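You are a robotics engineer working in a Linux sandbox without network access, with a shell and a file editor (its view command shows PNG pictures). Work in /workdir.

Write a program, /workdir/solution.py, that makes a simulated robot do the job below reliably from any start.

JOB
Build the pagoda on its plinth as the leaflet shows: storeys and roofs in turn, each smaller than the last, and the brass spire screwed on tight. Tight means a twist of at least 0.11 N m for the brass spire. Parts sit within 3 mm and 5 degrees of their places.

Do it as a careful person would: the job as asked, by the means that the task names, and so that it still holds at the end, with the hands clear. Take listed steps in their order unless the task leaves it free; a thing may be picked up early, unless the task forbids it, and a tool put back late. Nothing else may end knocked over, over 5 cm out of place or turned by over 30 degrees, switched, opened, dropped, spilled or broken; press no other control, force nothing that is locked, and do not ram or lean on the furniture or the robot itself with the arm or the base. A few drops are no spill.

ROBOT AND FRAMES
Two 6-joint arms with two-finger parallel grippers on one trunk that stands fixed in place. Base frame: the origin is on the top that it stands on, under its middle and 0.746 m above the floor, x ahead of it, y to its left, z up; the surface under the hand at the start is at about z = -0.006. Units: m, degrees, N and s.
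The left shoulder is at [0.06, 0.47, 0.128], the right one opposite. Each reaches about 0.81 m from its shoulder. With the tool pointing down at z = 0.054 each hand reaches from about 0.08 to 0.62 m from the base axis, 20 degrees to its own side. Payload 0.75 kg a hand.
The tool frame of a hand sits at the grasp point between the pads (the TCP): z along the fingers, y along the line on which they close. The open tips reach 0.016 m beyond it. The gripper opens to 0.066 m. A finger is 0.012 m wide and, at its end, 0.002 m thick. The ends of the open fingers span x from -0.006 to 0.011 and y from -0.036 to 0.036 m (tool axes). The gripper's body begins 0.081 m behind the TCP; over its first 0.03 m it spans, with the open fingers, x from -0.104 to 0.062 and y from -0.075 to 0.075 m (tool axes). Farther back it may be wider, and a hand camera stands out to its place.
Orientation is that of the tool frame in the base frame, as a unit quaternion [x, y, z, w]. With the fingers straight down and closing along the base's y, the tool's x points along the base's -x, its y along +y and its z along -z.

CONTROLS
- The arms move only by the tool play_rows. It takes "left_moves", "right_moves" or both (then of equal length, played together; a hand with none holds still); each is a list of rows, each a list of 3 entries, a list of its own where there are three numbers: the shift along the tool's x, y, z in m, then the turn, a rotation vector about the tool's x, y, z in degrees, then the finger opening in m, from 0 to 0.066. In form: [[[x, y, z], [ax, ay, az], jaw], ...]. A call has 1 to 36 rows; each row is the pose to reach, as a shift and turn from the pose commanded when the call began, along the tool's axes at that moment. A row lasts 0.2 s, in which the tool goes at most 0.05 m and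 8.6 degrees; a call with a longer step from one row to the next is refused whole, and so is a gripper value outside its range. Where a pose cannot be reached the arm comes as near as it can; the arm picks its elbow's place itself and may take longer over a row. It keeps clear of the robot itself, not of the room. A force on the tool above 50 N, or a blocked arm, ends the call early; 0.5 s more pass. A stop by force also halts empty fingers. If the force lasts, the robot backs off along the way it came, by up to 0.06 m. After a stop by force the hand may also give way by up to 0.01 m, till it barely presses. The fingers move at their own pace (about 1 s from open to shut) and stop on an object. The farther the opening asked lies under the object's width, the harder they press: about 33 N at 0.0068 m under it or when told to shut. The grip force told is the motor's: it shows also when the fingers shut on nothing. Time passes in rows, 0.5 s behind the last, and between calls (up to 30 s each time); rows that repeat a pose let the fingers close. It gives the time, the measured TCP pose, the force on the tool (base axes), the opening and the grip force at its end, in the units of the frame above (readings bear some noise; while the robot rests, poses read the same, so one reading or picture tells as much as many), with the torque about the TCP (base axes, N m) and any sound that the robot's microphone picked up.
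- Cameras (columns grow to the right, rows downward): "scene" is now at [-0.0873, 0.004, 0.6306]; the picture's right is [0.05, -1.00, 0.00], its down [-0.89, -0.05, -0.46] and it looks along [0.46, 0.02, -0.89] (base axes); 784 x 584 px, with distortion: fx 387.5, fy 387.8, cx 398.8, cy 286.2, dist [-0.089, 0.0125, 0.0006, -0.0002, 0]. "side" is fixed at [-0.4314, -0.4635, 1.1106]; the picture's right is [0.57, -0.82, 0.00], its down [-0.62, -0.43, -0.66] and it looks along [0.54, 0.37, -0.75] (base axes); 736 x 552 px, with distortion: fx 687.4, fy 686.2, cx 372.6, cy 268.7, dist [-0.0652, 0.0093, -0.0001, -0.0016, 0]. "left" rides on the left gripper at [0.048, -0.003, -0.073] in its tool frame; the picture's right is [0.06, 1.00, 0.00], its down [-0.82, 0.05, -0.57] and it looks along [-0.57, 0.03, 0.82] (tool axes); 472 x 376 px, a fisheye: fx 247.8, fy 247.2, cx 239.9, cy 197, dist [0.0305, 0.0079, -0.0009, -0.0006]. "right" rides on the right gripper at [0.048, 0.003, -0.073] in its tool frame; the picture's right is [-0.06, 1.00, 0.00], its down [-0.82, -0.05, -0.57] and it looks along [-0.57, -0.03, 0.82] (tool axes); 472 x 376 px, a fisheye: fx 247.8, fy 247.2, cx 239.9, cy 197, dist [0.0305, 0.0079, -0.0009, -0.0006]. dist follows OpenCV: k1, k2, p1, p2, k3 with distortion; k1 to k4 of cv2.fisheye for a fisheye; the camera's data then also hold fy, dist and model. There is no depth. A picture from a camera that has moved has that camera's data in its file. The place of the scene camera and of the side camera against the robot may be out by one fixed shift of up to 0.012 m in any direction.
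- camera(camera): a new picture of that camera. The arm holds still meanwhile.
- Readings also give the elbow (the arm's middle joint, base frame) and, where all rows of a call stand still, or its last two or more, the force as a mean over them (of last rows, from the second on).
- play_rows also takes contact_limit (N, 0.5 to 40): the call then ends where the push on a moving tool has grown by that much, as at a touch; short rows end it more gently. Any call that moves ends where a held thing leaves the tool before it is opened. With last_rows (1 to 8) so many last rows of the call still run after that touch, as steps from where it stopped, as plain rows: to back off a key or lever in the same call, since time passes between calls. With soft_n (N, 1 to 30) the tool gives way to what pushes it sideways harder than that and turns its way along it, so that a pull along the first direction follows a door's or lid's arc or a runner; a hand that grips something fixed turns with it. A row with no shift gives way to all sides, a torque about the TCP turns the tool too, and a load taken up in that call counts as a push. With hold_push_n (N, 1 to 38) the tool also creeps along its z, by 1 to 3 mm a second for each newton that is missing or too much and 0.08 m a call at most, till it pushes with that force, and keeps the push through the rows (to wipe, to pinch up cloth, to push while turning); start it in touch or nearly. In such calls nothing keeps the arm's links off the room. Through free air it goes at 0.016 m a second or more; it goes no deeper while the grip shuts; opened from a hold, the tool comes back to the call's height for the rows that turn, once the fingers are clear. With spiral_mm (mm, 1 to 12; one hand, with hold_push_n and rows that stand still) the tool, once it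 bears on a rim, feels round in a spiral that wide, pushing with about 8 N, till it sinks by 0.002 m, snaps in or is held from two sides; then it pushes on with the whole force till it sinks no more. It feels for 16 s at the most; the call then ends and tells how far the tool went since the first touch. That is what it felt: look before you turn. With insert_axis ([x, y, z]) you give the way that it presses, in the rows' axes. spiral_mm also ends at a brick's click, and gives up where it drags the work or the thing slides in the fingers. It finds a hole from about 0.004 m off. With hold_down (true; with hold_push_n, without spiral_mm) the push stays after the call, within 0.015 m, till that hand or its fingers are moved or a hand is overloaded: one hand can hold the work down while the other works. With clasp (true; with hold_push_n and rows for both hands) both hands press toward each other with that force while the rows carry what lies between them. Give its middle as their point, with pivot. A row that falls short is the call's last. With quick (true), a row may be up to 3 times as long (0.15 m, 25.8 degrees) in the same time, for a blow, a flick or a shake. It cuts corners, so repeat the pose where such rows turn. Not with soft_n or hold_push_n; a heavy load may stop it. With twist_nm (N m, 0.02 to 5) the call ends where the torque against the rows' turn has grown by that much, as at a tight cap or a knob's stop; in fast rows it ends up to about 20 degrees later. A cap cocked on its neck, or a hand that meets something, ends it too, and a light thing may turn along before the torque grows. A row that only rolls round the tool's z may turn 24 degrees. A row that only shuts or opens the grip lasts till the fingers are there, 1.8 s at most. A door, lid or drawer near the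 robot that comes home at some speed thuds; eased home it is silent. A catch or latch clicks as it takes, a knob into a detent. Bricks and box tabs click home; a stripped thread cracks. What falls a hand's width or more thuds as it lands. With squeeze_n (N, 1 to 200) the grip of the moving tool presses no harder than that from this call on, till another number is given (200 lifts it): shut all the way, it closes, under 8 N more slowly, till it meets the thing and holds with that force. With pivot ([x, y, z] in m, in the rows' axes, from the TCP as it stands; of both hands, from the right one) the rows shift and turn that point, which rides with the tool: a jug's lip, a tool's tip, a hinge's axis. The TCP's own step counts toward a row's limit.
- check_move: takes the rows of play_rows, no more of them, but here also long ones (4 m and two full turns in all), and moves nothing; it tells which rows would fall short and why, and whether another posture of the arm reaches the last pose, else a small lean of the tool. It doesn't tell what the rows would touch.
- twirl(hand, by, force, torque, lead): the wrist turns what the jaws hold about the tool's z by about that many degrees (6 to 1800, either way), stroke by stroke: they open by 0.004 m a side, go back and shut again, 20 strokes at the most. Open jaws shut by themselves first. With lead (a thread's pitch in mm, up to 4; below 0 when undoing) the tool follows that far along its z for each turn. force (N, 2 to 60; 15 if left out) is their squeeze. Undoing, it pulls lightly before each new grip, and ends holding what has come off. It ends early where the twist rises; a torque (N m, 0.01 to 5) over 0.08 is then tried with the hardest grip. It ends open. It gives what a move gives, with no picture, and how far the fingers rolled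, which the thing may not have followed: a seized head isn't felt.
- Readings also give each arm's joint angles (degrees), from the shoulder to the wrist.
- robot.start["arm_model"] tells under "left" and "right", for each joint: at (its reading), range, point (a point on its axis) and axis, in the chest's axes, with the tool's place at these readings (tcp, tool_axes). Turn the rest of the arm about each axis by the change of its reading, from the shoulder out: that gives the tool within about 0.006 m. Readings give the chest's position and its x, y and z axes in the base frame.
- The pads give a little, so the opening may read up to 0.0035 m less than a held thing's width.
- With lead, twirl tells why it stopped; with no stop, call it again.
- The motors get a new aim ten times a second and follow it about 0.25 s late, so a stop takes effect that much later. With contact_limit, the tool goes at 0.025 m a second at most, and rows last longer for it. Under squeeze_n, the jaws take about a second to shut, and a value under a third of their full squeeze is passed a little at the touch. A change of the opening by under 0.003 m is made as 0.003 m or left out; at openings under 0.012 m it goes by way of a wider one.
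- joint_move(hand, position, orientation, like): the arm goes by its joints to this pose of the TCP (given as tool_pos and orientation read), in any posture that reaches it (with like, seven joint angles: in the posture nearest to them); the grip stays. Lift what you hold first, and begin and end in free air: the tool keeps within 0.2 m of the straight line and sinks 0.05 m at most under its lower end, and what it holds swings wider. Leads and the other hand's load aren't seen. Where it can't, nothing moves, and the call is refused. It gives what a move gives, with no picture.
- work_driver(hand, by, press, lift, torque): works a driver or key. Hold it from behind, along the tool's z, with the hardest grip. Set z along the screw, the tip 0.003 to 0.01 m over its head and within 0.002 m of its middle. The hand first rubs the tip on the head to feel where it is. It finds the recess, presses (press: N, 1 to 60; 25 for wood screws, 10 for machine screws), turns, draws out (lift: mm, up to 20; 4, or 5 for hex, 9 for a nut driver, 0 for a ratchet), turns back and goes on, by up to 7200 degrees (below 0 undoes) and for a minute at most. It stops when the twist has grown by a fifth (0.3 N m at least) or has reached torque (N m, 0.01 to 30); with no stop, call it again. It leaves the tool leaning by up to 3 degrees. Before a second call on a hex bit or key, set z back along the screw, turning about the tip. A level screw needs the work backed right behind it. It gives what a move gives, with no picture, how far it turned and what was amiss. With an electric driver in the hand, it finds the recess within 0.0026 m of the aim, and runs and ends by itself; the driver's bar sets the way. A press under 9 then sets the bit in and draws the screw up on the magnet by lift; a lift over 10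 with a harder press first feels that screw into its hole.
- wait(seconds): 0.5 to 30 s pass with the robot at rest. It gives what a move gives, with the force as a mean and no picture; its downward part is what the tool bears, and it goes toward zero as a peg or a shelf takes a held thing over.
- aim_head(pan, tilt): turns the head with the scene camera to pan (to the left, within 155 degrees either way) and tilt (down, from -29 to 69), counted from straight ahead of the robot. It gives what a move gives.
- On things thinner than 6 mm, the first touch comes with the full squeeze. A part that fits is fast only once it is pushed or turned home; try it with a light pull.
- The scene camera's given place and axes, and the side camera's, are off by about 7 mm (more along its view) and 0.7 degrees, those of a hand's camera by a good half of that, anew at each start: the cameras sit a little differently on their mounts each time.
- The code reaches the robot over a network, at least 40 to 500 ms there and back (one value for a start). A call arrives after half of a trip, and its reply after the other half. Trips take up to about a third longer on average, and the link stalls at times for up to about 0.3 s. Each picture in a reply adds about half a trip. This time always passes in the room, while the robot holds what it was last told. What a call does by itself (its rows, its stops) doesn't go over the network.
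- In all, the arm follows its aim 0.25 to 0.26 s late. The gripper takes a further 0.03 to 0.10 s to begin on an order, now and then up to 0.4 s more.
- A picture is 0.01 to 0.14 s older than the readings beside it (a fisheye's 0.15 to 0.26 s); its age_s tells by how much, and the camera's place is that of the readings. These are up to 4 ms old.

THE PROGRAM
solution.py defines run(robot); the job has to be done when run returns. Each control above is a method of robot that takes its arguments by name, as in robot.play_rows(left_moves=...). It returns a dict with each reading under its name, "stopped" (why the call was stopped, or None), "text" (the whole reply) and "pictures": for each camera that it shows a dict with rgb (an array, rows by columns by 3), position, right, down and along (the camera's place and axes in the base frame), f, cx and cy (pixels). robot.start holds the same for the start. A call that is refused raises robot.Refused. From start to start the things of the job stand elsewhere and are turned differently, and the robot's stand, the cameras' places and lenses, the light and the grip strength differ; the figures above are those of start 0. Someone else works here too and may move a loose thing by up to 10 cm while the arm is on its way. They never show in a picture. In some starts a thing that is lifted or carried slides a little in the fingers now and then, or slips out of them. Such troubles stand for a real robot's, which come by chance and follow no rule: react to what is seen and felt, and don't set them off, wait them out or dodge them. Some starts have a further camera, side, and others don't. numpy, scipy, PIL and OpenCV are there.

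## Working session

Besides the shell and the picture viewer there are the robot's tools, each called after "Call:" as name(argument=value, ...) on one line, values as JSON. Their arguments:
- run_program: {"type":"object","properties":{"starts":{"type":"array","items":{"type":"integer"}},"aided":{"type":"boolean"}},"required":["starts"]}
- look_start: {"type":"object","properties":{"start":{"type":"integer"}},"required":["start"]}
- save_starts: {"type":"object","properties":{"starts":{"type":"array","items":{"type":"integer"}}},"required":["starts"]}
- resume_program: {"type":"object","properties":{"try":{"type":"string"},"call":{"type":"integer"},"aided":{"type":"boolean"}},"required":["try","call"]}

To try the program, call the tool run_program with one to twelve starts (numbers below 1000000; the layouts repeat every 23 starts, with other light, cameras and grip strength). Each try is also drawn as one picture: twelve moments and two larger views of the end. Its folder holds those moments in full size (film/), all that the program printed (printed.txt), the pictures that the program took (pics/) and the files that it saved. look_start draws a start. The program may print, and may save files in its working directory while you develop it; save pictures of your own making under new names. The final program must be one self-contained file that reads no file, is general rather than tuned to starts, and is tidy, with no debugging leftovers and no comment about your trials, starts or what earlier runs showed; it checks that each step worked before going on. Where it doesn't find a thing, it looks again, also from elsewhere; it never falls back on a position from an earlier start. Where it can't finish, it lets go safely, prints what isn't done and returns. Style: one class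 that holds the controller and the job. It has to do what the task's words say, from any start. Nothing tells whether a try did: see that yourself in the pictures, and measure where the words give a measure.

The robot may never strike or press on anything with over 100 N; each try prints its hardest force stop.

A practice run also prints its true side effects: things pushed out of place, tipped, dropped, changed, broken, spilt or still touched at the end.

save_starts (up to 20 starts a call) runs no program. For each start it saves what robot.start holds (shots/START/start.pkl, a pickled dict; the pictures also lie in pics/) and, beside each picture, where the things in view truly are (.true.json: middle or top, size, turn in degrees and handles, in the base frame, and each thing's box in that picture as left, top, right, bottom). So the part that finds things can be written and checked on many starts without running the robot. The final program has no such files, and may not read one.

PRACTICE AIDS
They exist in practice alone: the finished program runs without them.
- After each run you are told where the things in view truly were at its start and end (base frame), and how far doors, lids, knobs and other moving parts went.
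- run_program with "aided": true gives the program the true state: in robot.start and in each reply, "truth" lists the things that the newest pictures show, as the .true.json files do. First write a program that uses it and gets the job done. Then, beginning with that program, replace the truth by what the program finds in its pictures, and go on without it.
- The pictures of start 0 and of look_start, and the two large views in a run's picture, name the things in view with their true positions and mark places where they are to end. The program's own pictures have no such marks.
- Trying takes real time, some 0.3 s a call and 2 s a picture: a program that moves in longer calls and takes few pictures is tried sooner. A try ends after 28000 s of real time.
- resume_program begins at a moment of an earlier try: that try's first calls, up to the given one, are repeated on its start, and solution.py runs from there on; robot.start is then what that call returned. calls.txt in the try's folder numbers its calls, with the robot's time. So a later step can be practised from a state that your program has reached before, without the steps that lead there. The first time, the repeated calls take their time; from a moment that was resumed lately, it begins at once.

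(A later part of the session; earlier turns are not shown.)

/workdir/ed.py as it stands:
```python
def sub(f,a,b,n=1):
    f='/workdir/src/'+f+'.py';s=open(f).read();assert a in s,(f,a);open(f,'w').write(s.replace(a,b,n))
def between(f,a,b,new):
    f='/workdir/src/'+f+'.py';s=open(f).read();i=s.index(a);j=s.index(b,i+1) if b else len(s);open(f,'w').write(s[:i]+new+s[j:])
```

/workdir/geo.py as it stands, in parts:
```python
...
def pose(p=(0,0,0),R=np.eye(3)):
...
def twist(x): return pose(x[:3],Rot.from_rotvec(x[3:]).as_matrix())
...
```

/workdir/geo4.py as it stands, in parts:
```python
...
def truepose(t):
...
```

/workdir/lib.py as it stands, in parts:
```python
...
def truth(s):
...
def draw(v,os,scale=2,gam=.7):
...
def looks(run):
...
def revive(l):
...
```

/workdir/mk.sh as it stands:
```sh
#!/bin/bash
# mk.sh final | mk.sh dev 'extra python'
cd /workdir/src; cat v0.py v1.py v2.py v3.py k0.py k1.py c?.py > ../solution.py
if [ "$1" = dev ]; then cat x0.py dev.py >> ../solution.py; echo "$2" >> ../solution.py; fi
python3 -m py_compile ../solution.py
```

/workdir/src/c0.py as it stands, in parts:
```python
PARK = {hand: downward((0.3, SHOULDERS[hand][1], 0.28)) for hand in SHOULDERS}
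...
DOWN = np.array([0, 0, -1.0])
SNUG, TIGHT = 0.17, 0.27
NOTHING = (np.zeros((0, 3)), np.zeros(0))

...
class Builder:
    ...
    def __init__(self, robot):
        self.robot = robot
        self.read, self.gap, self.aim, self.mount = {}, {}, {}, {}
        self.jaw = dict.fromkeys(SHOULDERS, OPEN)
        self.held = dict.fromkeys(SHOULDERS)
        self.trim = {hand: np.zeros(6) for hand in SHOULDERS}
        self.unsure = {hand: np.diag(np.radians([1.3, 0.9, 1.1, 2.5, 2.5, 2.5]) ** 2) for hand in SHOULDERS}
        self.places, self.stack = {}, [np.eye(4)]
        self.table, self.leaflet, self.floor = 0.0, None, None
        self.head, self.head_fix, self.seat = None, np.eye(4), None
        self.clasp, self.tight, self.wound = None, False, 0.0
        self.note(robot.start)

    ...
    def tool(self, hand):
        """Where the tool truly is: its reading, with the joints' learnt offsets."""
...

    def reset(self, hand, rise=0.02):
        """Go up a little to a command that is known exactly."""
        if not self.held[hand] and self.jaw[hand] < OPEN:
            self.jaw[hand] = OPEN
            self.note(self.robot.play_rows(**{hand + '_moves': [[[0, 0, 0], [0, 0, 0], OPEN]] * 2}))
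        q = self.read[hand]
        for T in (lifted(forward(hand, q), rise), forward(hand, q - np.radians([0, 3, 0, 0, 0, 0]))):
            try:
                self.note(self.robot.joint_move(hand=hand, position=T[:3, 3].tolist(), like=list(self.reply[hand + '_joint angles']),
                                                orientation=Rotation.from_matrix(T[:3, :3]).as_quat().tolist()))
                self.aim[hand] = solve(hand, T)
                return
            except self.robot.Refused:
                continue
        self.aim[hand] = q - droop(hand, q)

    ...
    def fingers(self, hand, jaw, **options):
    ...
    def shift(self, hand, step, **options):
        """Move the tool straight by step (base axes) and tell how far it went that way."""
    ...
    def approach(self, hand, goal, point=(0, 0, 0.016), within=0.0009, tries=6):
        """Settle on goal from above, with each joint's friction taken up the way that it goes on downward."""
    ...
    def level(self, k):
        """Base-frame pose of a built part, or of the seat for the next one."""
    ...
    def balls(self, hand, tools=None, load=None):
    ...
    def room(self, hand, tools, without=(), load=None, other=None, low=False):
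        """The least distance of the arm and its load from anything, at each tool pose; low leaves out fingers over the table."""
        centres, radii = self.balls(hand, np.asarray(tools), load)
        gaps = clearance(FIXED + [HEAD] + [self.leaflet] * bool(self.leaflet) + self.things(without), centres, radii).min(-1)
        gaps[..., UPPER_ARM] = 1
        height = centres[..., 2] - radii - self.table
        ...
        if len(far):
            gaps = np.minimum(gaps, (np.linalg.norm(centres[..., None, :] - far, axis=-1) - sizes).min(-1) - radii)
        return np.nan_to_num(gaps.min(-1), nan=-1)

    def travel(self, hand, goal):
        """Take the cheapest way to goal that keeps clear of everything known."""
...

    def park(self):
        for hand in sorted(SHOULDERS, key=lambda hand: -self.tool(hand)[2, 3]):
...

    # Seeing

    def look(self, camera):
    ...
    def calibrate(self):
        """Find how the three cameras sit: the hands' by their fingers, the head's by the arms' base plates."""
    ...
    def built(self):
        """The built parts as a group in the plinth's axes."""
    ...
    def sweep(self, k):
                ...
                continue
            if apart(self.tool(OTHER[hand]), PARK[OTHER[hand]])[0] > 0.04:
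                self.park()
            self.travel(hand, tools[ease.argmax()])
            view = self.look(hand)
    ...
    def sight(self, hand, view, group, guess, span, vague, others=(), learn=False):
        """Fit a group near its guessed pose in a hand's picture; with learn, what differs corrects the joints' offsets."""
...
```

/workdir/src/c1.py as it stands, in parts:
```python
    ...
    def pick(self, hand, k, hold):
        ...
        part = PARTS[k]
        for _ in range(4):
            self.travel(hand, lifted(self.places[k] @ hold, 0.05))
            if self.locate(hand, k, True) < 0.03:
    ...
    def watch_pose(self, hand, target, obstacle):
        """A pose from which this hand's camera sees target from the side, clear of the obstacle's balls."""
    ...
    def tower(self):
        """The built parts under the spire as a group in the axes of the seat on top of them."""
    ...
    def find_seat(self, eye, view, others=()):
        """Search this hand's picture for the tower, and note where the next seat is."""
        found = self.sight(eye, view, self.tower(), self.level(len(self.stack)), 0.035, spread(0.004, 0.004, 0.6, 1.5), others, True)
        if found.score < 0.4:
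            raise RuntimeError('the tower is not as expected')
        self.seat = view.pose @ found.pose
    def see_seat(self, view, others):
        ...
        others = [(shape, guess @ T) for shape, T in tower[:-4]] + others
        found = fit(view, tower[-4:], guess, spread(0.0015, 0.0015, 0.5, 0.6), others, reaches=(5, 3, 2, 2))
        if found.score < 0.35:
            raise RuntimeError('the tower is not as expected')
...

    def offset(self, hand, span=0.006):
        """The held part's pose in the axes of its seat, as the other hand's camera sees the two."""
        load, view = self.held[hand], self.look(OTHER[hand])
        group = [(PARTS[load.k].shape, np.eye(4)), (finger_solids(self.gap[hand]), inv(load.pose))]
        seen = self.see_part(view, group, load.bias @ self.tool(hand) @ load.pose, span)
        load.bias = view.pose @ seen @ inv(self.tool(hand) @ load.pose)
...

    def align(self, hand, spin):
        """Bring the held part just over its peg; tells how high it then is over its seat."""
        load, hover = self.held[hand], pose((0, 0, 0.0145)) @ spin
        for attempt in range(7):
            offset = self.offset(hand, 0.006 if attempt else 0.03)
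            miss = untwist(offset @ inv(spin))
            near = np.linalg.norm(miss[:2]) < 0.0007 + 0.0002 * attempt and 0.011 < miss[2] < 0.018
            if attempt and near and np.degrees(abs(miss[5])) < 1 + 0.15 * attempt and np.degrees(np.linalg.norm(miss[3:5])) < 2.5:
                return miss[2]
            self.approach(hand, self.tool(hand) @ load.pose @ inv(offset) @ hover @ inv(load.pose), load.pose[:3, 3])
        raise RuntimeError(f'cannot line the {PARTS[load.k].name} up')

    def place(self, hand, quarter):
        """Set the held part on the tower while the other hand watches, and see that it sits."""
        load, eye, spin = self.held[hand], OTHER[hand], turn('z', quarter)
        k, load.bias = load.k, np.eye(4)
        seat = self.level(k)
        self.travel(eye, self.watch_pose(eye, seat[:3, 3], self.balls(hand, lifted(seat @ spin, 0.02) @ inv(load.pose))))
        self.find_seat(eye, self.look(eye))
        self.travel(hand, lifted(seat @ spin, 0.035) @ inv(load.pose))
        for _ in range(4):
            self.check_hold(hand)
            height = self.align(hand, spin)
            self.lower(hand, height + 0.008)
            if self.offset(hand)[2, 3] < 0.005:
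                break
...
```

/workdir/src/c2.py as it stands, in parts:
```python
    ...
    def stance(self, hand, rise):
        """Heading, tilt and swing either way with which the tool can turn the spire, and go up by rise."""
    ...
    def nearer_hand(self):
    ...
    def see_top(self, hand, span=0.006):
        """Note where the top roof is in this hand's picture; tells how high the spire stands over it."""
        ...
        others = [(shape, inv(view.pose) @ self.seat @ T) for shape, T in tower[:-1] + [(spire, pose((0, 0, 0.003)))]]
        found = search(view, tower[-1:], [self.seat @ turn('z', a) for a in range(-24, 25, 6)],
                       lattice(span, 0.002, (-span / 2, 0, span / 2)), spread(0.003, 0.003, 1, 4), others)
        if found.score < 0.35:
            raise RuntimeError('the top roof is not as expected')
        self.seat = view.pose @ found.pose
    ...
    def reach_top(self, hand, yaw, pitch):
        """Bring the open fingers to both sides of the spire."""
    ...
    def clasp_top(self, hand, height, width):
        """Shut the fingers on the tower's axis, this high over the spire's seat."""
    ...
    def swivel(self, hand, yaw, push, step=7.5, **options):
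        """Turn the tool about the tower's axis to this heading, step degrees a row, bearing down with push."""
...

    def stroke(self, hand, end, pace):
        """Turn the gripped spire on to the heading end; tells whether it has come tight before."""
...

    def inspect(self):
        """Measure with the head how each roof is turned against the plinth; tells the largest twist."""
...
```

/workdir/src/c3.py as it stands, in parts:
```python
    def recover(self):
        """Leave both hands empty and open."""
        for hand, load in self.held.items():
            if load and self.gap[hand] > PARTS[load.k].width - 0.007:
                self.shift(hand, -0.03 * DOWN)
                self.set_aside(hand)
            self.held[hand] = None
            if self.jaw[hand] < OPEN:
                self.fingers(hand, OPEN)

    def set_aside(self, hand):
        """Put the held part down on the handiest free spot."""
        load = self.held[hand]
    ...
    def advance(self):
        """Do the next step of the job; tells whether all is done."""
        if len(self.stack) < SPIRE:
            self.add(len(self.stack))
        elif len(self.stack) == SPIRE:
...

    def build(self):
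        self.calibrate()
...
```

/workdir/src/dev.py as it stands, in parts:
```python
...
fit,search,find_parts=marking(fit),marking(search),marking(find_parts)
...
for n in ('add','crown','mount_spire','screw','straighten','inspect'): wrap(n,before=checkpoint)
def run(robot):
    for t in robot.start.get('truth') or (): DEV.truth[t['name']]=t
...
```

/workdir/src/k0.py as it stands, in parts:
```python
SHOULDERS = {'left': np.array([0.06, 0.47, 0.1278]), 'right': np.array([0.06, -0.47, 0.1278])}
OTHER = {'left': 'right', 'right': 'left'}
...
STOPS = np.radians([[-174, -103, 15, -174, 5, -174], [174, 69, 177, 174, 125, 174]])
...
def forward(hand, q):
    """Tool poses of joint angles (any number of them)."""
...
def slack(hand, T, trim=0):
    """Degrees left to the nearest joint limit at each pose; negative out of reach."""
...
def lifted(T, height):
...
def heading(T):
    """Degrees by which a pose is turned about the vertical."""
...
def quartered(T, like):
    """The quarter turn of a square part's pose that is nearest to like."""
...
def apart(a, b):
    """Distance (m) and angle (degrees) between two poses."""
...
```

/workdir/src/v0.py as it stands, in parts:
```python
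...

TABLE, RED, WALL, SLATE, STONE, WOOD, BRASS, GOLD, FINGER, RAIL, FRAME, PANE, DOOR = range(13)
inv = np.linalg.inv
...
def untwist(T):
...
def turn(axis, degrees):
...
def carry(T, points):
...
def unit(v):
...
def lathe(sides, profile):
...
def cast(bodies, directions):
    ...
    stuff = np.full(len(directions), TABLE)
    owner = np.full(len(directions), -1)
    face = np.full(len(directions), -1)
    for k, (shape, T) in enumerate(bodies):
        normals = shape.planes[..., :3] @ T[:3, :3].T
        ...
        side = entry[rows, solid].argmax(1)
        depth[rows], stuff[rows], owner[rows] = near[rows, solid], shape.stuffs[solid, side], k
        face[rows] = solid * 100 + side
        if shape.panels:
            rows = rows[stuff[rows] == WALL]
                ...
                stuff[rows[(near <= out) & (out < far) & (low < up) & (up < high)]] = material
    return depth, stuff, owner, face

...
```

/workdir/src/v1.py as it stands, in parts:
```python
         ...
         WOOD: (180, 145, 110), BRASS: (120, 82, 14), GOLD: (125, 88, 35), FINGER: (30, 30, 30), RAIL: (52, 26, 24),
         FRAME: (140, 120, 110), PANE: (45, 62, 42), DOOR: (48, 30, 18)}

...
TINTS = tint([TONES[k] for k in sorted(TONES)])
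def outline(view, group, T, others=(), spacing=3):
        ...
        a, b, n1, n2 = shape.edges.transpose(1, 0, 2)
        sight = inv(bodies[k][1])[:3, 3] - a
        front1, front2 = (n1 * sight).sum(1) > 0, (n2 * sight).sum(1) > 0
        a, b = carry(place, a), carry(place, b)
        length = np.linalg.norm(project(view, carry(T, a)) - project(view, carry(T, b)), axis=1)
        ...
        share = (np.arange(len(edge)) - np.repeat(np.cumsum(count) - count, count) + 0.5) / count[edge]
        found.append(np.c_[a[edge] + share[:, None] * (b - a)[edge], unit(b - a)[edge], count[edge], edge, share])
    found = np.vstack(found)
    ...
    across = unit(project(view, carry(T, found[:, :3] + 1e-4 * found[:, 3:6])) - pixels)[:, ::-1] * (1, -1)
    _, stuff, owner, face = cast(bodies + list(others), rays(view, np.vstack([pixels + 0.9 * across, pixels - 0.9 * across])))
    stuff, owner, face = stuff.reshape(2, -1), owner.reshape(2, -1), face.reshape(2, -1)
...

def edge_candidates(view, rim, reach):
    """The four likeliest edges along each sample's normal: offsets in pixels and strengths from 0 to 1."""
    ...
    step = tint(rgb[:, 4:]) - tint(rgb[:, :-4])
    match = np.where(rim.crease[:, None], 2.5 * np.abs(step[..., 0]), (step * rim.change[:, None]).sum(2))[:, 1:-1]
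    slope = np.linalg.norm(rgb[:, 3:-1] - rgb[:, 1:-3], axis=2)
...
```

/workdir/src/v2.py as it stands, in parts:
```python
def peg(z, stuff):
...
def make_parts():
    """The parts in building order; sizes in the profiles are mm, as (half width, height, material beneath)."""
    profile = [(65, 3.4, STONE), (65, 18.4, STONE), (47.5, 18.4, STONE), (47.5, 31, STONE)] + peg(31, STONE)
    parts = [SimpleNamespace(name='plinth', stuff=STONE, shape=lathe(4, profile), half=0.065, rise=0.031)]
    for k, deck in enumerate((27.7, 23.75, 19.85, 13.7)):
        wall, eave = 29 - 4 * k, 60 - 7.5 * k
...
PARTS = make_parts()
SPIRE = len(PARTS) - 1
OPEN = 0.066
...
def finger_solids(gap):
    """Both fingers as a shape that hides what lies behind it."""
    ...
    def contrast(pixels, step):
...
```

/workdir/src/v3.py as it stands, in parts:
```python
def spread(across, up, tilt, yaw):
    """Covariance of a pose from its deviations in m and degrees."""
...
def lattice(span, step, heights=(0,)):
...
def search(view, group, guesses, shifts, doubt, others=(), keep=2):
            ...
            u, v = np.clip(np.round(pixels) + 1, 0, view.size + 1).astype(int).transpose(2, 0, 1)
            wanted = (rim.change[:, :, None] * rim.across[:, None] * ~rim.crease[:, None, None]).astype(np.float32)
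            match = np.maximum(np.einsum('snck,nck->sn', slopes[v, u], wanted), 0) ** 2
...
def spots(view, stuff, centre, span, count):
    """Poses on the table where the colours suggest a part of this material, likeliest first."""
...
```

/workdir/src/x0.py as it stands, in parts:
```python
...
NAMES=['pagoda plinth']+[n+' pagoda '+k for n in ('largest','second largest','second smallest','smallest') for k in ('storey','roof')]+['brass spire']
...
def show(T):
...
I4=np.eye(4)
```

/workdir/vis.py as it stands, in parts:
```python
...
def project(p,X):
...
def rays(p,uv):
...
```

View /workdir/pics/m.jpg

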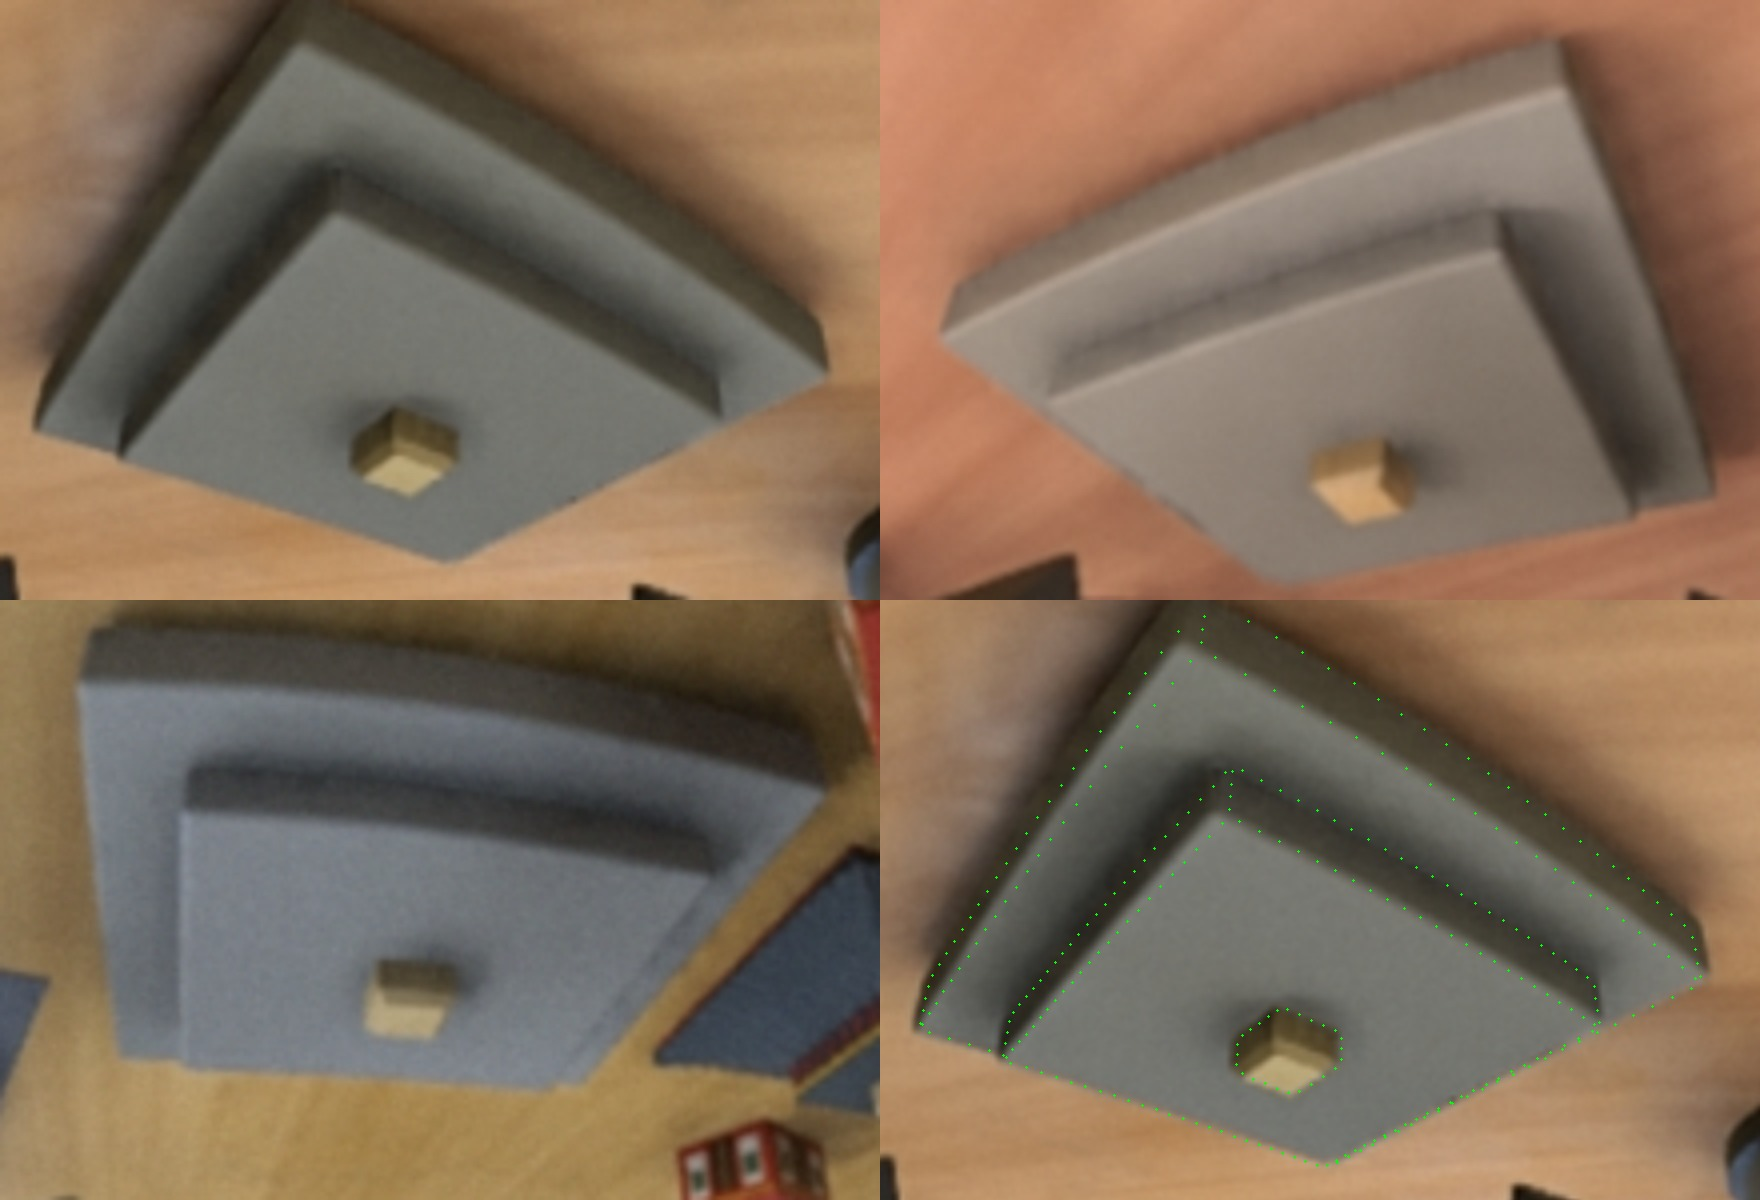

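```bash
cd /workdir && cp -r src src_026 && python3 - <<'E'
from ed import *
sub('v0','RAIL, FRAME, PANE, DOOR = range(13)','RAIL, FRAME, PANE, DOOR, RISER = range(14)')
sub('v0',"""    owner = np.full(len(directions), -1)
    face = np.full(len(directions), -1)
    for k, (shape, T) in enumerate(bodies):""","""    for shape, T in bodies:""")
sub('v0',"""        depth[rows], stuff[rows], owner[rows] = near[rows, solid], shape.stuffs[solid, side], k
        face[rows] = solid * 100 + side
""","""        depth[rows], stuff[rows] = near[rows, solid], shape.stuffs[solid, side]
""")
sub('v0',"return depth, stuff, owner, face","return depth, stuff")
sub('v1',"DOOR: (48, 30, 18)}","DOOR: (48, 30, 18), RISER: (70, 64, 60)}")
sub('v1',"""        sight = inv(bodies[k][1])[:3, 3] - a
        front1, front2 = (n1 * sight).sum(1) > 0, (n2 * sight).sum(1) > 0
""","""        sight, grazing = unit(inv(bodies[k][1])[:3, 3] - a), 0.3 * ((n1 * n2).sum(1) > 0.99)
        front1, front2 = (n1 * sight).sum(1) > grazing, (n2 * sight).sum(1) > grazing
""")
between('v1',"    _, stuff, owner, face = cast","def edge_candidates","""    stuff = cast(bodies + list(others), rays(view, np.vstack([pixels + 0.9 * across, pixels - 0.9 * across])))[1].reshape(2, -1)
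    change = TINTS[stuff[0]] - TINTS[stuff[1]]
    keep = (np.linalg.norm(change, axis=1) > 0.25) & ~np.isin(stuff, (RED, WALL)).all(0) & ~np.isin(stuff, (WOOD, TABLE)).all(0)
    if keep.sum() < 8:
        return None
    return SimpleNamespace(points=found[keep, :3], pixels=pixels[keep], across=across[keep], change=unit(change[keep]),
                           weight=1 / (0.3 + 0.05 * found[keep, 6]))

""")
sub('v1',"unit(b - a)[edge], count[edge], edge, share])","unit(b - a)[edge], count[edge]])")
sub('v1',"np.where(rim.crease[:, None], 2.5 * np.abs(step[..., 0]), (step * rim.change[:, None]).sum(2))[:, 1:-1]","(step * rim.change[:, None]).sum(2)[:, 1:-1]")
sub('v3'," * ~rim.crease[:, None, None])",")")
sub('v2',"""    profile = [(65, 3.4, STONE), (65, 18.4, STONE), (47.5, 18.4, STONE), (47.5, 31, STONE)] + peg(31, STONE)
    parts = [SimpleNamespace(name='plinth', stuff=STONE, shape=lathe(4, profile), half=0.065, rise=0.031)]
""","""    plinth = lathe(4, [(65, 3.4, RISER), (65, 18.4, RISER), (47.5, 18.4, STONE), (47.5, 31, RISER)] + peg(31, STONE))
    plinth.edges = np.delete(plinth.edges, range(12, 16), 0)  # The foot of the upper step lies in shadow.
    parts = [SimpleNamespace(name='plinth', stuff=STONE, shape=plinth, half=0.065, rise=0.031)]
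""")
E
cat > t16.py <<'E'
from lib import *
# replay watcher offsets
for run in sys.argv[1:]:
    L=looks(run);seat=None
    for n,l in L.items():
        if l.cam=='scene' or not l.state['held'][OTHER[l.cam]]: continue
        b,v=revive(l);h=OTHER[l.cam];k=b.held[h].k
        if k>int(os.environ.get('K',1)): break
        try:
            if apart(b.tool(h)@b.held[h].pose,b.level(k))[0]>.06:
                f=b.sight(l.cam,v,b.tower(),b.level(k),.035,spread(.004,.004,.6,1.5));print(run,n,'tower %.2f'%f.score);continue
            b.seat=v.pose@b.sight(l.cam,v,b.tower(),b.seat,.007,spread(.004,.004,.6,1.5),[(PARTS[k].shape,inv(v.pose)@b.held[h].bias@b.tool(h)@b.held[h].pose)]).pose
            o=b.offset(h,.03)
            tr=lambda k:truepose(l.truth[NAMES[k]])
            S=quartered(tr(k-1),b.seat)@pose((0,0,PARTS[k-1].rise))
            print(run,n,k,show(quartered(o,I4)).round(1),show(quartered(inv(S)@tr(k),I4))[[0,1,2,5]].round(1))
        except RuntimeError as e: print(run,n,e)
E
python3 t16.py 026_start1 026_start4 026_start15; python3 t3.py 'range(23)'
```

```text
026_start1 27 tower 0.58
026_start1 30 1 [ 2.3 -2.1 33.8  0.6  0.3  2.8] [ 2.5 -2.  33.   2. ]
026_start1 33 1 [-1.5  1.1 14.8  0.1  0.9 -2.2] [-0.6  1.3 13.  -3. ]
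026_start1 37 1 [ 1.1 -0.7 14.9  0.6 -1.   0.8] [ 0.9 -0.3 14.  -0. ]
026_start1 39 1 [-2.   0.9 16.   0.5  1.3 -2.1] [-0.6  1.3 15.  -3. ]
026_start1 42 1 [ 0.7 -1.2 13.5  0.2 -0.7  1.1] [ 0.9 -0.3 13.  -0. ]
026_start1 45 1 [-2.   1.9 15.6  0.1  1.5 -2.5] [-0.6  1.3 14.  -3. ]
026_start1 50 1 [ 0.3 -1.  14.1  0.4 -0.5  0.2] [ 0.6 -1.3 13.  -0. ]
026_start4 27 tower 0.60
026_start4 31 1 [-4.6  7.5 35.3 -0.1  0.6  0.4] [-5.1  7.7 33.   0. ]
026_start4 34 1 [-1.2  1.2 13.8 -0.2  0.4  0.2] [-1.4  1.4 11.   0. ]
026_start4 40 1 [ 0.9 -0.8  1.7 -0.   0.1  0. ] [-0. -0.  0.  0.]
026_start15 25 tower 0.46
026_start15 28 1 [-4.5 -4.5 38.1  1.8 -0.4 -0.2] [-5.5 -5.3 36.  -0. ]
026_start15 35 the tower is not as expected
026_start15 42 the tower is not as expected
 0   57/ 93/18  59/144/19  60/164/17  68/167/18  66/166/19  68/167/20  70/169/18  58/147/16  57/121/20   0/  0/19[  1. -16.  -0.] 2.8
 1   63/128/14  70/167/12  73/192/11  70/159/15  71/198/ 9  60/171/12  68/174/10  72/168/ 9  61/126/12   0/  0/10 2.9
 2   55/ 91/17  67/211/18  67/188/16  73/185/15  69/184/17  68/169/17  72/160/14  71/162/16  58/131/15   0/  0/19[-15. -13.   0.] 2.6
 3   46/ 84/20  64/209/14  59/152/14  75/121/15  70/154/19  63/157/17  68/172/12  75/109/ 9  59/127/18   0/  0/ 9[-7.  5. -1.] 2.9
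 4   57/ 98/14  63/209/15  62/171/ 4  71/152/ 8  69/172/10  64/203/15  64/160/11  65/187/ 7  58/123/13   0/  0/ 9 2.7
 5   55/102/16  63/151/16  67/179/18  76/186/20  66/167/15  62/150/15  70/170/17  61/179/18  58/123/17   0/  0/18[21. -9.  0.] 2.9
 6   54/ 95/10  65/146/ 8  70/176/ 5  74/176/ 5  67/169/ 5  68/193/ 7  70/178/ 3  71/132/ 2  66/129/ 8   0/  0/11[-9.  9. -2.] 2.6
 7   56/ 98/13  63/196/ 9  71/194/ 7  71/171/ 9  75/176/ 8  62/132/11  70/140/ 7  74/ 94/15  61/122/ 9   0/  0/10[-1.  3. -1.] 2.7
 8   55/107/20  79/136/17  63/178/26  78/161/23  63/178/24  62/150/20  65/133/22  62/179/22  61/133/19   0/  0/12[ 0. 33.  1.] 3.0
 9   65/120/12  72/184/ 8  66/164/ 8  72/176/10  72/177/10  67/150/11  70/181/ 5  76/154/ 8  60/123/11   0/  0/18[-5. -4. -1.] 3.0
10   60/ 98/12  70/153/12  72/151/22  66/187/17  68/168/18  63/173/15  76/168/17  68/176/10  70/142/16   0/  0/ 5[-4. 37.  1.] 2.9
11   56/ 94/11  76/100/10  73/184/12  71/ 94/15  70/173/ 9  69/164/ 9  71/176/12  70/173/12  66/144/ 8   0/  0/10[ 12. -17.   0.] 2.9
12   56/109/24  64/170/18  74/180/23  68/156/20  65/176/20  71/169/16  67/180/17  67/153/18  69/135/14   0/  0/ 1[-6. -9. -1.] 3.2
13   53/ 98/20  65/211/16  72/162/16  76/183/14  65/185/14  62/139/15  66/175/13  75/171/11  70/118/14   0/  0/13[-5.  3.  0.] 3.0
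14   61/ 99/ 9  72/182/ 4  70/188/12  67/159/13  65/165/ 9  64/129/ 6  67/150/12  68/186/15  60/115/ 9   0/  0/18[23. 45. -1.] 2.4
15   55/108/33  66/178/29  75/179/30  76/185/30  66/174/24  67/ 81/37  67/171/25  69/154/28  65/136/24   0/  0/15[  2. -18.  -0.] 2.9
16   55/101/20  69/189/18  66/193/12  80/126/17  65/141/16  60/176/21  69/159/15  65/150/18  55/115/20   0/  0/17[14. -8.  1.] 3.1
17   62/ 99/22  73/111/22  67/193/15  75/190/17  71/189/17  66/157/19  75/156/15  77/ 93/24  65/135/19   0/  0/15[12. 14.  0.] 3.1
18   53/ 97/17  63/147/13  63/159/21  63/142/21  62/149/14  67/ 93/20  64/156/17  57/153/18  60/116/14   0/  0/16[17. -5. -0.] 2.9
19   54/108/ 4  62/158/ 5  67/196/11  71/114/ 5  64/182/ 8  59/ 84/14  67/180/10  64/169/ 8  64/137/ 6   0/  0/18[17.  4. -1.] 2.7
20   69/128/ 3  67/218/ 2  69/173/ 3  76/171/ 2  73/181/ 5  73/170/ 6  70/182/ 3  72/162/ 2  70/131/ 2   0/  0/10[ 4.  9. -1.] 2.9
21   52/ 95/23  73/167/18  63/166/24  63/142/21  64/153/22  67/147/19  68/159/24  72/159/21  61/125/20   ---    [21. 31.  0.] 2.8
22   64/111/21  66/145/23  70/169/24  69/167/21  69/153/21  72/163/22  68/164/22  72/137/22   ---       0/  0/19[-14.  26.   0.] 2.7
```

```bash
cd /workdir && python3 - <<'E'
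from ed import *
between('v1',"    keep = (np.linalg.norm(change, axis=1) > 0.25)","def edge_candidates","""    contrast = np.linalg.norm(change, axis=1)
    keep = (contrast > 0.25) & ~np.isin(stuff, (RED, WALL)).all(0) & ~np.isin(stuff, (WOOD, TABLE)).all(0)
    if keep.sum() < 8:
        return None
    return SimpleNamespace(points=found[keep, :3], pixels=pixels[keep], across=across[keep], weight=1 / (0.3 + 0.05 * found[keep, 6]),
                           change=unit(change[keep]) * np.maximum(1, 0.6 / contrast[keep, None]))

""")
E
python3 t16.py 026_start1 026_start4 026_start15; python3 t3.py 'range(23)' | cut -c1-120
cat > t17.py <<'E'
from lib import *
ims=[]
for run,n,box in (('026_start4',27,(155,0,375,150)),('026_start15',25,(115,20,335,170)),('026_start1',27,(145,0,365,150)),('026_start15',35,(115,20,335,170))):
    l=looks(run)[n];b,v=revive(l)
    f=b.sight(l.cam,v,b.tower(),b.level(1),.035,spread(.004,.004,.6,1.5));print(f.score)
    ims.append(Image.fromarray(draw(v,[project(v,carry(f.pose,f.rim.points))],4,1)).crop(tuple(4*np.array(box))))
W=Image.new('RGB',(1760,1200));[W.paste(i,(880*(k%2),600*(k//2))) for k,i in enumerate(ims)];W.save('pics/m.jpg',quality=92)
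E
python3 t17.py
```

```text
026_start1 27 tower 0.67
026_start1 30 1 [ 2.3 -2.1 33.8  0.6  0.3  2.8] [ 2.5 -2.  33.   2. ]
026_start1 33 1 [-1.6  1.  14.9  0.2  0.9 -2.2] [-0.6  1.3 13.  -3. ]
026_start1 37 1 [ 1.  -0.7 14.9  0.7 -1.1  0.8] [ 0.9 -0.3 14.  -0. ]
026_start1 39 1 [-2.   0.9 16.   0.6  1.3 -2.2] [-0.6  1.3 15.  -3. ]
026_start1 42 1 [ 0.6 -1.2 13.5  0.2 -0.7  1.1] [ 0.9 -0.3 13.  -0. ]
026_start1 45 1 [-2.   1.8 15.6  0.1  1.5 -2.5] [-0.6  1.3 14.  -3. ]
026_start1 50 1 [ 0.2 -1.  14.1  0.4 -0.4  0.1] [ 0.6 -1.3 13.  -0. ]
026_start4 27 tower 0.68
026_start4 31 1 [-4.6  7.5 35.3 -0.1  0.6  0.5] [-5.1  7.7 33.   0. ]
026_start4 34 1 [-1.2  1.2 13.8 -0.3  0.4  0.2] [-1.4  1.4 11.   0. ]
026_start4 40 1 [ 0.9 -0.8  1.7 -0.1  0.1  0. ] [-0. -0.  0.  0.]
026_start15 25 tower 0.57
026_start15 28 1 [-4.5 -4.5 38.1  1.8 -0.4 -0.2] [-5.5 -5.3 36.  -0. ]
026_start15 35 1 [-0.4 -0.2 14.3  0.9  0.  -0. ] [-0.6 -1.3 12.  -0. ]
026_start15 42 1 [ 0.8  0.6  1.6  0.9 -0.1 -0.1] [ 0. -0.  0. -0.]
 0   67/108/18  60/145/19  60/164/17  68/167/18  66/166/19  68/168/20  70/169/18  59/148/16  57/121/20   0/  0/19[  1. -
 1   72/144/14  71/169/12  73/192/11  70/159/15  71/198/ 9  60/173/12  68/174/10  72/169/ 9  61/126/12   0/  0/10 2.9
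 2   64/105/17  67/211/18  67/188/16  74/185/15  69/184/17  69/168/17  72/160/14  71/162/16  58/131/15   0/  0/19[-15. -
 3   56/102/20  64/209/14  59/152/14  75/121/15  70/154/19  63/157/17  68/172/12  75/109/ 9  59/127/18   0/  0/ 9[-7.  5
 4   67/114/15  62/207/15  62/171/ 4  72/156/ 8  69/172/10  65/206/15  64/160/11  65/187/ 7  58/123/13   0/  0/ 9 2.9
 5   66/122/16  64/152/16  67/179/18  76/186/20  66/167/15  62/151/15  70/170/17  61/179/18  58/123/17   0/  0/18[21. -9
 6   63/112/10  65/145/ 8  70/176/ 5  74/176/ 5  67/169/ 5  68/193/ 7  70/178/ 3  71/133/ 2  66/129/ 8   0/  0/11[-9.  9
 7   65/113/12  63/196/ 9  71/194/ 7  71/170/ 9  75/176/ 8  63/135/11  70/140/ 7  74/ 94/15  61/122/ 9   0/  0/10[-1.  3
 8   65/125/20  79/138/17  63/178/26  79/161/23  63/178/24  62/150/20  65/133/22  63/183/22  61/133/19   0/  0/12[ 0. 33
 9   73/133/12  73/184/ 8  66/164/ 8  72/176/ 9  72/177/10  67/149/11  70/181/ 5  76/154/ 8  60/123/11   0/  0/18[-5. -4
10   68/112/12  71/154/13  72/151/22  66/188/17  68/168/18  63/173/15  76/168/17  68/177/10  70/142/16   0/  0/ 5[-4. 37
11   66/111/11  77/103/10  73/184/12  73/ 97/14  70/173/ 9  69/164/ 9  71/176/12  71/173/12  66/144/ 8   0/  0/10[ 12. -
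12   66/130/23  64/169/18  74/180/23  68/157/20  65/176/20  71/169/16  67/180/17  67/154/18  69/135/14   0/  0/ 1[-6. -9
13   62/116/19  65/211/16  72/162/16  76/183/14  65/185/14  63/142/15  66/175/13  75/171/11  70/118/14   0/  0/13[-5.  3
14   70/115/ 9  72/182/ 4  70/188/12  68/159/13  65/165/ 9  64/129/ 7  67/150/12  68/186/15  60/115/ 9   0/  0/18[23. 45
15   65/129/33  66/179/29  75/179/30  76/185/30  66/174/24  68/ 82/36  67/171/25  69/154/28  65/136/24   0/  0/15[  2. -
16   63/115/20  69/189/18  66/193/12  80/126/17  65/141/16  60/176/21  69/159/15  65/151/18  55/115/20   0/  0/17[14. -8
17   72/115/22  74/111/22  67/193/15  75/189/17  71/189/17  66/157/19  75/156/15  78/ 94/24  65/135/19   0/  0/15[12. 14
18   64/118/17  64/148/14  63/159/21  63/142/21  62/149/14  67/ 94/20  64/156/17  57/153/18  60/116/14   0/  0/16[17. -5
19   63/126/ 4  62/159/ 5  67/196/11  72/115/ 5  64/182/ 8  60/ 82/14  67/180/10  64/169/ 8  64/137/ 6   0/  0/18[17.  4
20   76/142/ 3  67/218/ 2  69/173/ 3  77/172/ 2  73/181/ 5  74/172/ 7  70/182/ 3  72/162/ 2  70/131/ 2   0/  0/10[ 4.  9
21   63/115/22  73/167/18  63/166/24  63/143/21  64/153/22  67/148/19  68/159/24  72/159/21  61/125/20   ---    [21. 31.
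22   74/129/21  66/145/23  70/169/24  70/168/21  69/153/21  72/163/23  68/164/22  72/137/22   ---       0/  0/19[-14.  2
0.6815107698966923
0.5673762248331721
0.6735694939834822
0.31751194417659584
```

View /workdir/pics/m.jpg

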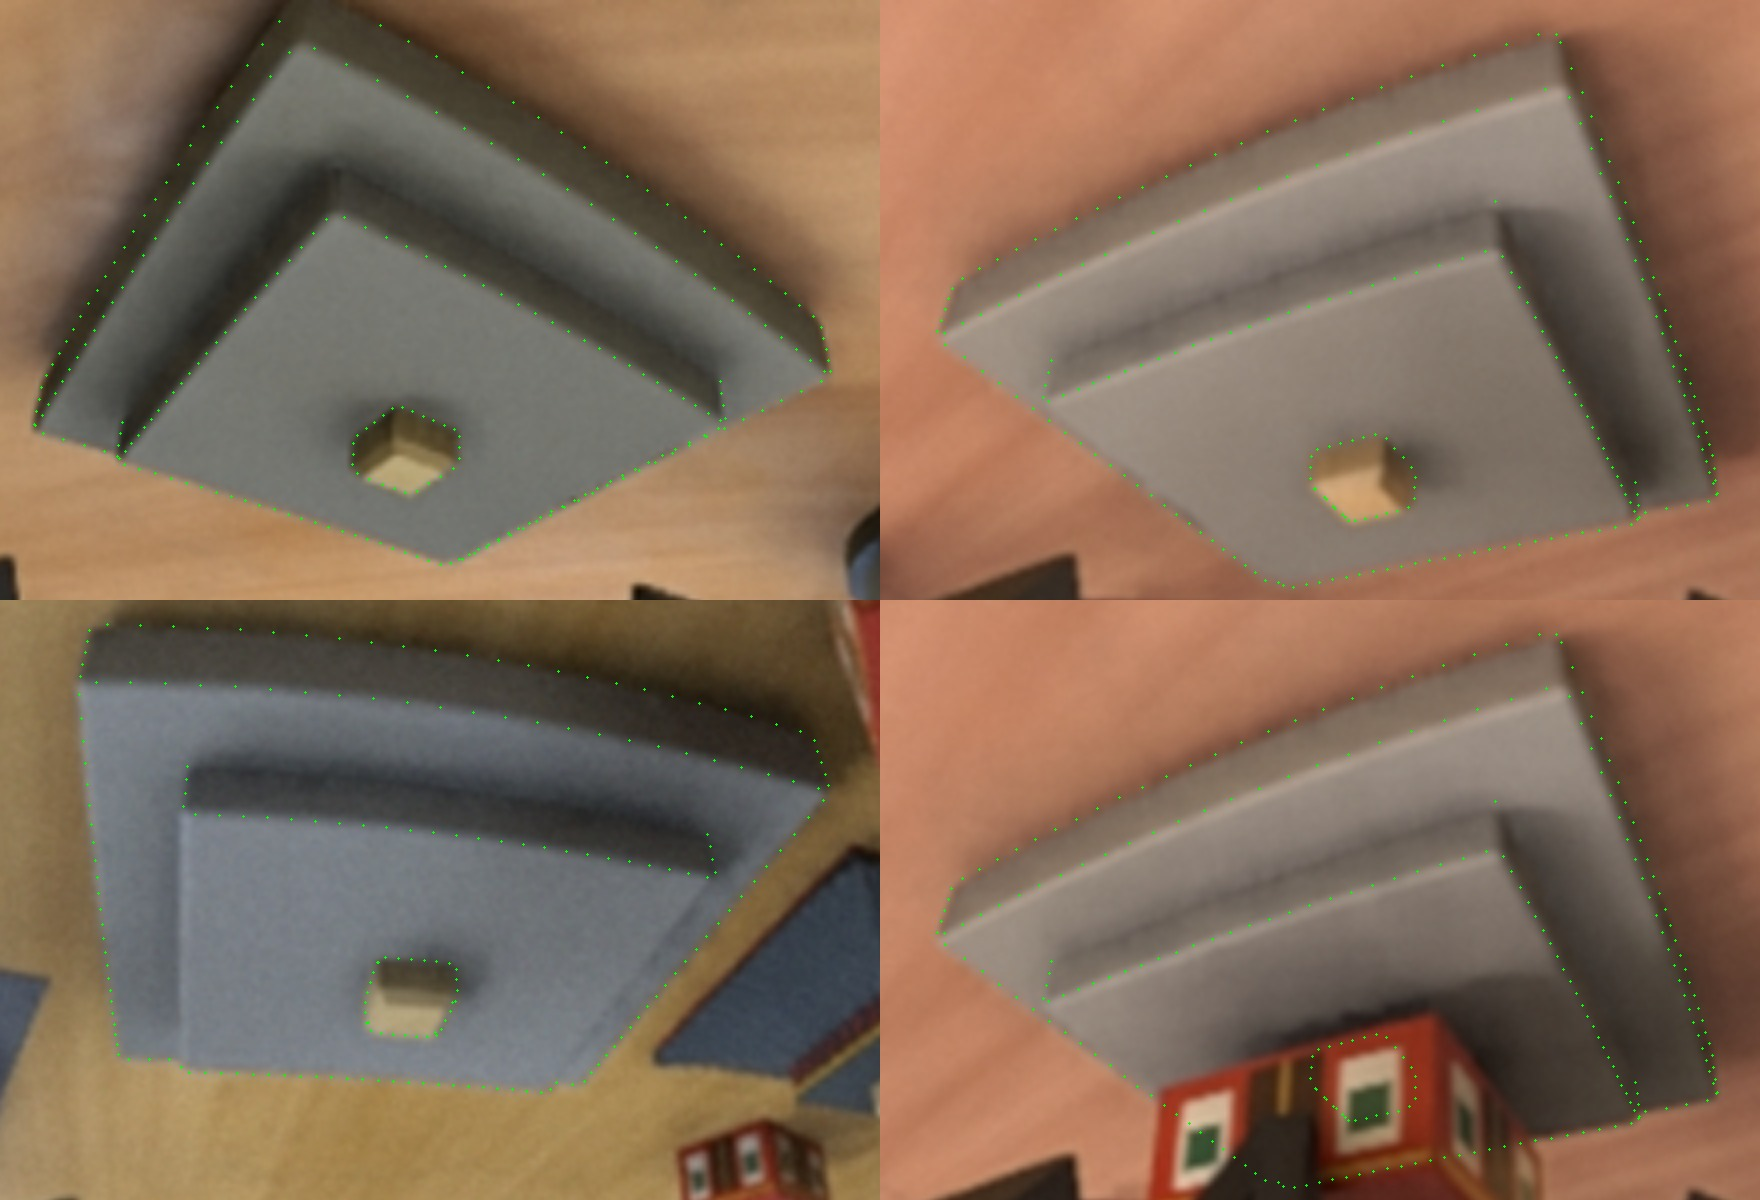

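```bash
cd /workdir && python3 - <<'E'
from ed import *
sub('c0',"""        for T in (lifted(forward(hand, q), rise), forward(hand, q - np.radians([0, 3, 0, 0, 0, 0]))):
            try:""","""        straight, swung = lifted(forward(hand, q), 0.02), forward(hand, np.clip(q - np.radians([0, 3, 0, 0, 0, 0]), *STOPS))
        for T in [straight] * bool(slack(hand, straight) > -3) + [swung]:
            try:""")
sub('c0',"def reset(self, hand, rise=0.02):","def reset(self, hand):")
sub('c0',"- sizes).min(-1) - radii)","- sizes).min(-1) - radii - 0.02)")
sub('c0',"SNUG, TIGHT = 0.17, 0.27","SNUG, TIGHT = 0.16, 0.3")
between('c0',"    def park(self):","    # Seeing","""    def park(self, hands=SHOULDERS):
        for hand in sorted(hands, key=lambda hand: -self.tool(hand)[2, 3]):
            if apart(self.tool(hand), PARK[hand])[0] > 0.04:
                self.travel(hand, PARK[hand])

""")
sub('c0',"""            if apart(self.tool(OTHER[hand]), PARK[OTHER[hand]])[0] > 0.04:
                self.park()
""","""            self.park([OTHER[hand]])
""")
between('c1',"    def align(self","        for _ in range(4):\n            self.check_hold",'''    def align(self, hand, spin):
        """Bring the held part just over its peg; tells how high it then is over its seat."""
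        load, hover = self.held[hand], pose((0, 0, 0.015)) @ spin
        for attempt in range(9):
            offset = self.offset(hand, 0.006 if attempt else 0.03)
            miss = untwist(offset @ inv(spin))
            near = np.linalg.norm(miss[:2]) < 0.0007 + 0.0002 * attempt and 0.0115 < miss[2] < 0.019
            if attempt and near and np.degrees(abs(miss[5])) < 1 + 0.15 * attempt and np.degrees(np.linalg.norm(miss[3:5])) < 2.5:
                return miss[2]
            share = 0.7 if apart(offset, hover)[0] < 0.005 else 1
            self.approach(hand, self.tool(hand) @ load.pose @ twist(share * untwist(inv(offset) @ hover)) @ inv(load.pose), load.pose[:3, 3])
        raise RuntimeError(f'cannot line the {PARTS[load.k].name} up')

    def place(self, hand, quarter):
        """Set the held part on the tower while the other hand watches, and see that it sits."""
        load, eye, spin = self.held[hand], OTHER[hand], turn('z', quarter)
        k, load.bias = load.k, np.eye(4)
        seat = self.level(k)
        tools = np.array([lifted(seat @ spin, z) @ inv(load.pose) for z in (0.05, 0)])
        self.travel(hand, tools[0])
        centres, radii = self.balls(hand, tools)
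        self.travel(eye, self.watch_pose(eye, seat[:3, 3], (np.vstack(centres), np.tile(radii, 2))))
        view = self.look(eye)
        self.find_seat(eye, view, [(shape, inv(view.pose) @ self.tool(hand) @ load.pose @ T) for shape, T in self.handful(hand)])
''')
sub('c1','''    def offset(self, hand, span=0.006):''','''    def handful(self, hand):
        """The held part and the fingers as a group in the part's axes."""
        load = self.held[hand]
        return [(PARTS[load.k].shape, np.eye(4)), (finger_solids(self.gap[hand]), inv(load.pose))]

    def offset(self, hand, span=0.006):''')
sub('c1','''        load, view = self.held[hand], self.look(OTHER[hand])
        group = [(PARTS[load.k].shape, np.eye(4)), (finger_solids(self.gap[hand]), inv(load.pose))]
''','''        load, view, group = self.held[hand], self.look(OTHER[hand]), self.handful(hand)
''')
sub('c1',"if found.score < 0.4:\n            raise RuntimeError('the tower","if found.score < 0.35:\n            raise RuntimeError('the tower")
sub('c1',"""reaches=(5, 3, 2, 2))
        if found.score < 0.35:""","""reaches=(5, 3, 2, 2))
        if found.score < 0.3:""")
sub('c2',"range(-24, 25, 6)","range(-42, 43, 6)")
between('c2',"    def stroke(self","    def inspect",'''    def stroke(self, hand, end, free):
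        """Turn the gripped spire on toward the heading end; tells whether it has come tight.

        Unless it still runs free, the hand bears down hard, so that the tower does not turn along."""
        strained = 0
        while True:
            torque = -np.array(self.reply[hand + '_moment']) @ forward(hand, self.read[hand])[:3, 2]
            strained += torque > SNUG
            if torque > TIGHT or strained > 7 or self.clasp.yaw - end < 0.5:
                return torque > TIGHT
            angle, step = (3, 1.6) if torque > SNUG else (130, 7.5) if free and not strained else (14, 3)
            self.swivel(hand, max(end, self.clasp.yaw - angle), 6 if free else 22, step, twist_nm=float(max(TIGHT - torque, 0.14)))

    def screw(self):
        """Screw the spire down stroke by stroke, until it is tight or takes the whole tower along."""
        hand = self.nearer_hand()
        yaw, pitch, swing = self.stance(hand, 0.012)
        self.reach_top(hand, yaw, pitch)
        start, firm = self.seat, False
        for _ in range(int(10 * 180 / swing)):
            self.swivel(hand, yaw if firm else yaw + swing, -3, 18, quick=True)
            height = np.clip(self.see_top(hand), 0, 0.007)
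            if firm or heading(inv(start) @ self.seat) < -36:
                self.tight = height < 0.002
                break
            self.clasp_top(hand, height, PARTS[SPIRE].width)
            firm = self.stroke(hand, yaw - swing, height > 0.0007 + LEAD * swing / 180)
            self.swivel(hand, self.clasp.yaw, 0)
            self.fingers(hand, OPEN)
        if not self.tight:
            raise RuntimeError('the spire does not screw down')

''')
sub('c0',"NOTHING =","LEAD = 0.001\nNOTHING =")
between('c3',"    def recover","    def set_aside",'''    def recover(self):
        """Leave both hands empty and open."""
        for hand, load in self.held.items():
            if load and self.gap[hand] > PARTS[load.k].width - 0.007:
                self.shift(hand, -0.03 * DOWN)
                self.park([OTHER[hand]])
                self.set_aside(hand)
            self.held[hand] = None
            if self.jaw[hand] < OPEN:
                self.fingers(hand, OPEN)

''')
between('c3',"    def build","def run(",'''    def attempt(self, step):
        """The result of a step, or None if it went wrong."""
        try:
            return bool(step())
        except (RuntimeError, self.robot.Refused) as trouble:
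            print(f'Trouble: {trouble}')
            self.troubles += 1
            return None

    def build(self):
        self.calibrate()
        done = False
        while not done and self.troubles < 8:
            done = self.attempt(self.advance)
        self.attempt(self.recover)
        self.attempt(self.park)
        missing = [f'the {part.name} is not set' for part in PARTS[len(self.stack):]] + ['the spire is not tight'] * (not self.tight)
        print('The pagoda is built.' if done else 'Not done: ' + ', '.join(missing or ['the tower may be twisted']))


''')
sub('c3','''tells whether all is done."""
''','''tells whether all is done."""
        self.recover()
''')
sub('c0',"self.clasp, self.tight, self.wound = None, False, 0.0","self.clasp, self.tight, self.wound, self.troubles = None, False, 0.0, 0")
E
./mk.sh dev 'VERBOSE=False'; cat > t18.py <<'E'
from lib import *
l=looks('026_start4')[184];b,v=revive(l);k=5
print(l.cam,b.places[k][:3,3],l.truth[NAMES[k]]['centre'])
S=spots(v,RED,b.places[k][:3,3],.16,3);print([s[:3,3] for s in S])
for spot in S:
    g=[spot@turn('z',a) for a in range(0,90,10)]
    for j in (1,3,5,7):
        f=search(v,[(PARTS[j].shape,I4)],g,lattice(.018,.003,(-.012,0,.012)),spread(.01,.01,4,6));print(j,f.score,f.support,(v.pose@f.pose)[:3,3]*1e3)
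E
python3 t18.py
```

```text
left [ 0.23 -0.02 -0.01] [0.172, 0.0, 0.011]
[array([ 0.18,  0.01, -0.01])]
1 0.13277743314320387 25.182237242267743 [166.05  -4.93 -22.65]
3 0.391335689523387 151.31899727144258 [163.95  -3.66 -25.69]
5 0.5341631553601982 93.10991079102833 [169.57  -0.58  -8.59]
7 0.4309285534950677 85.5262506163922 [173.27   5.18  12.86]
```

View /workdir/runs/026_start4/v184l.jpg

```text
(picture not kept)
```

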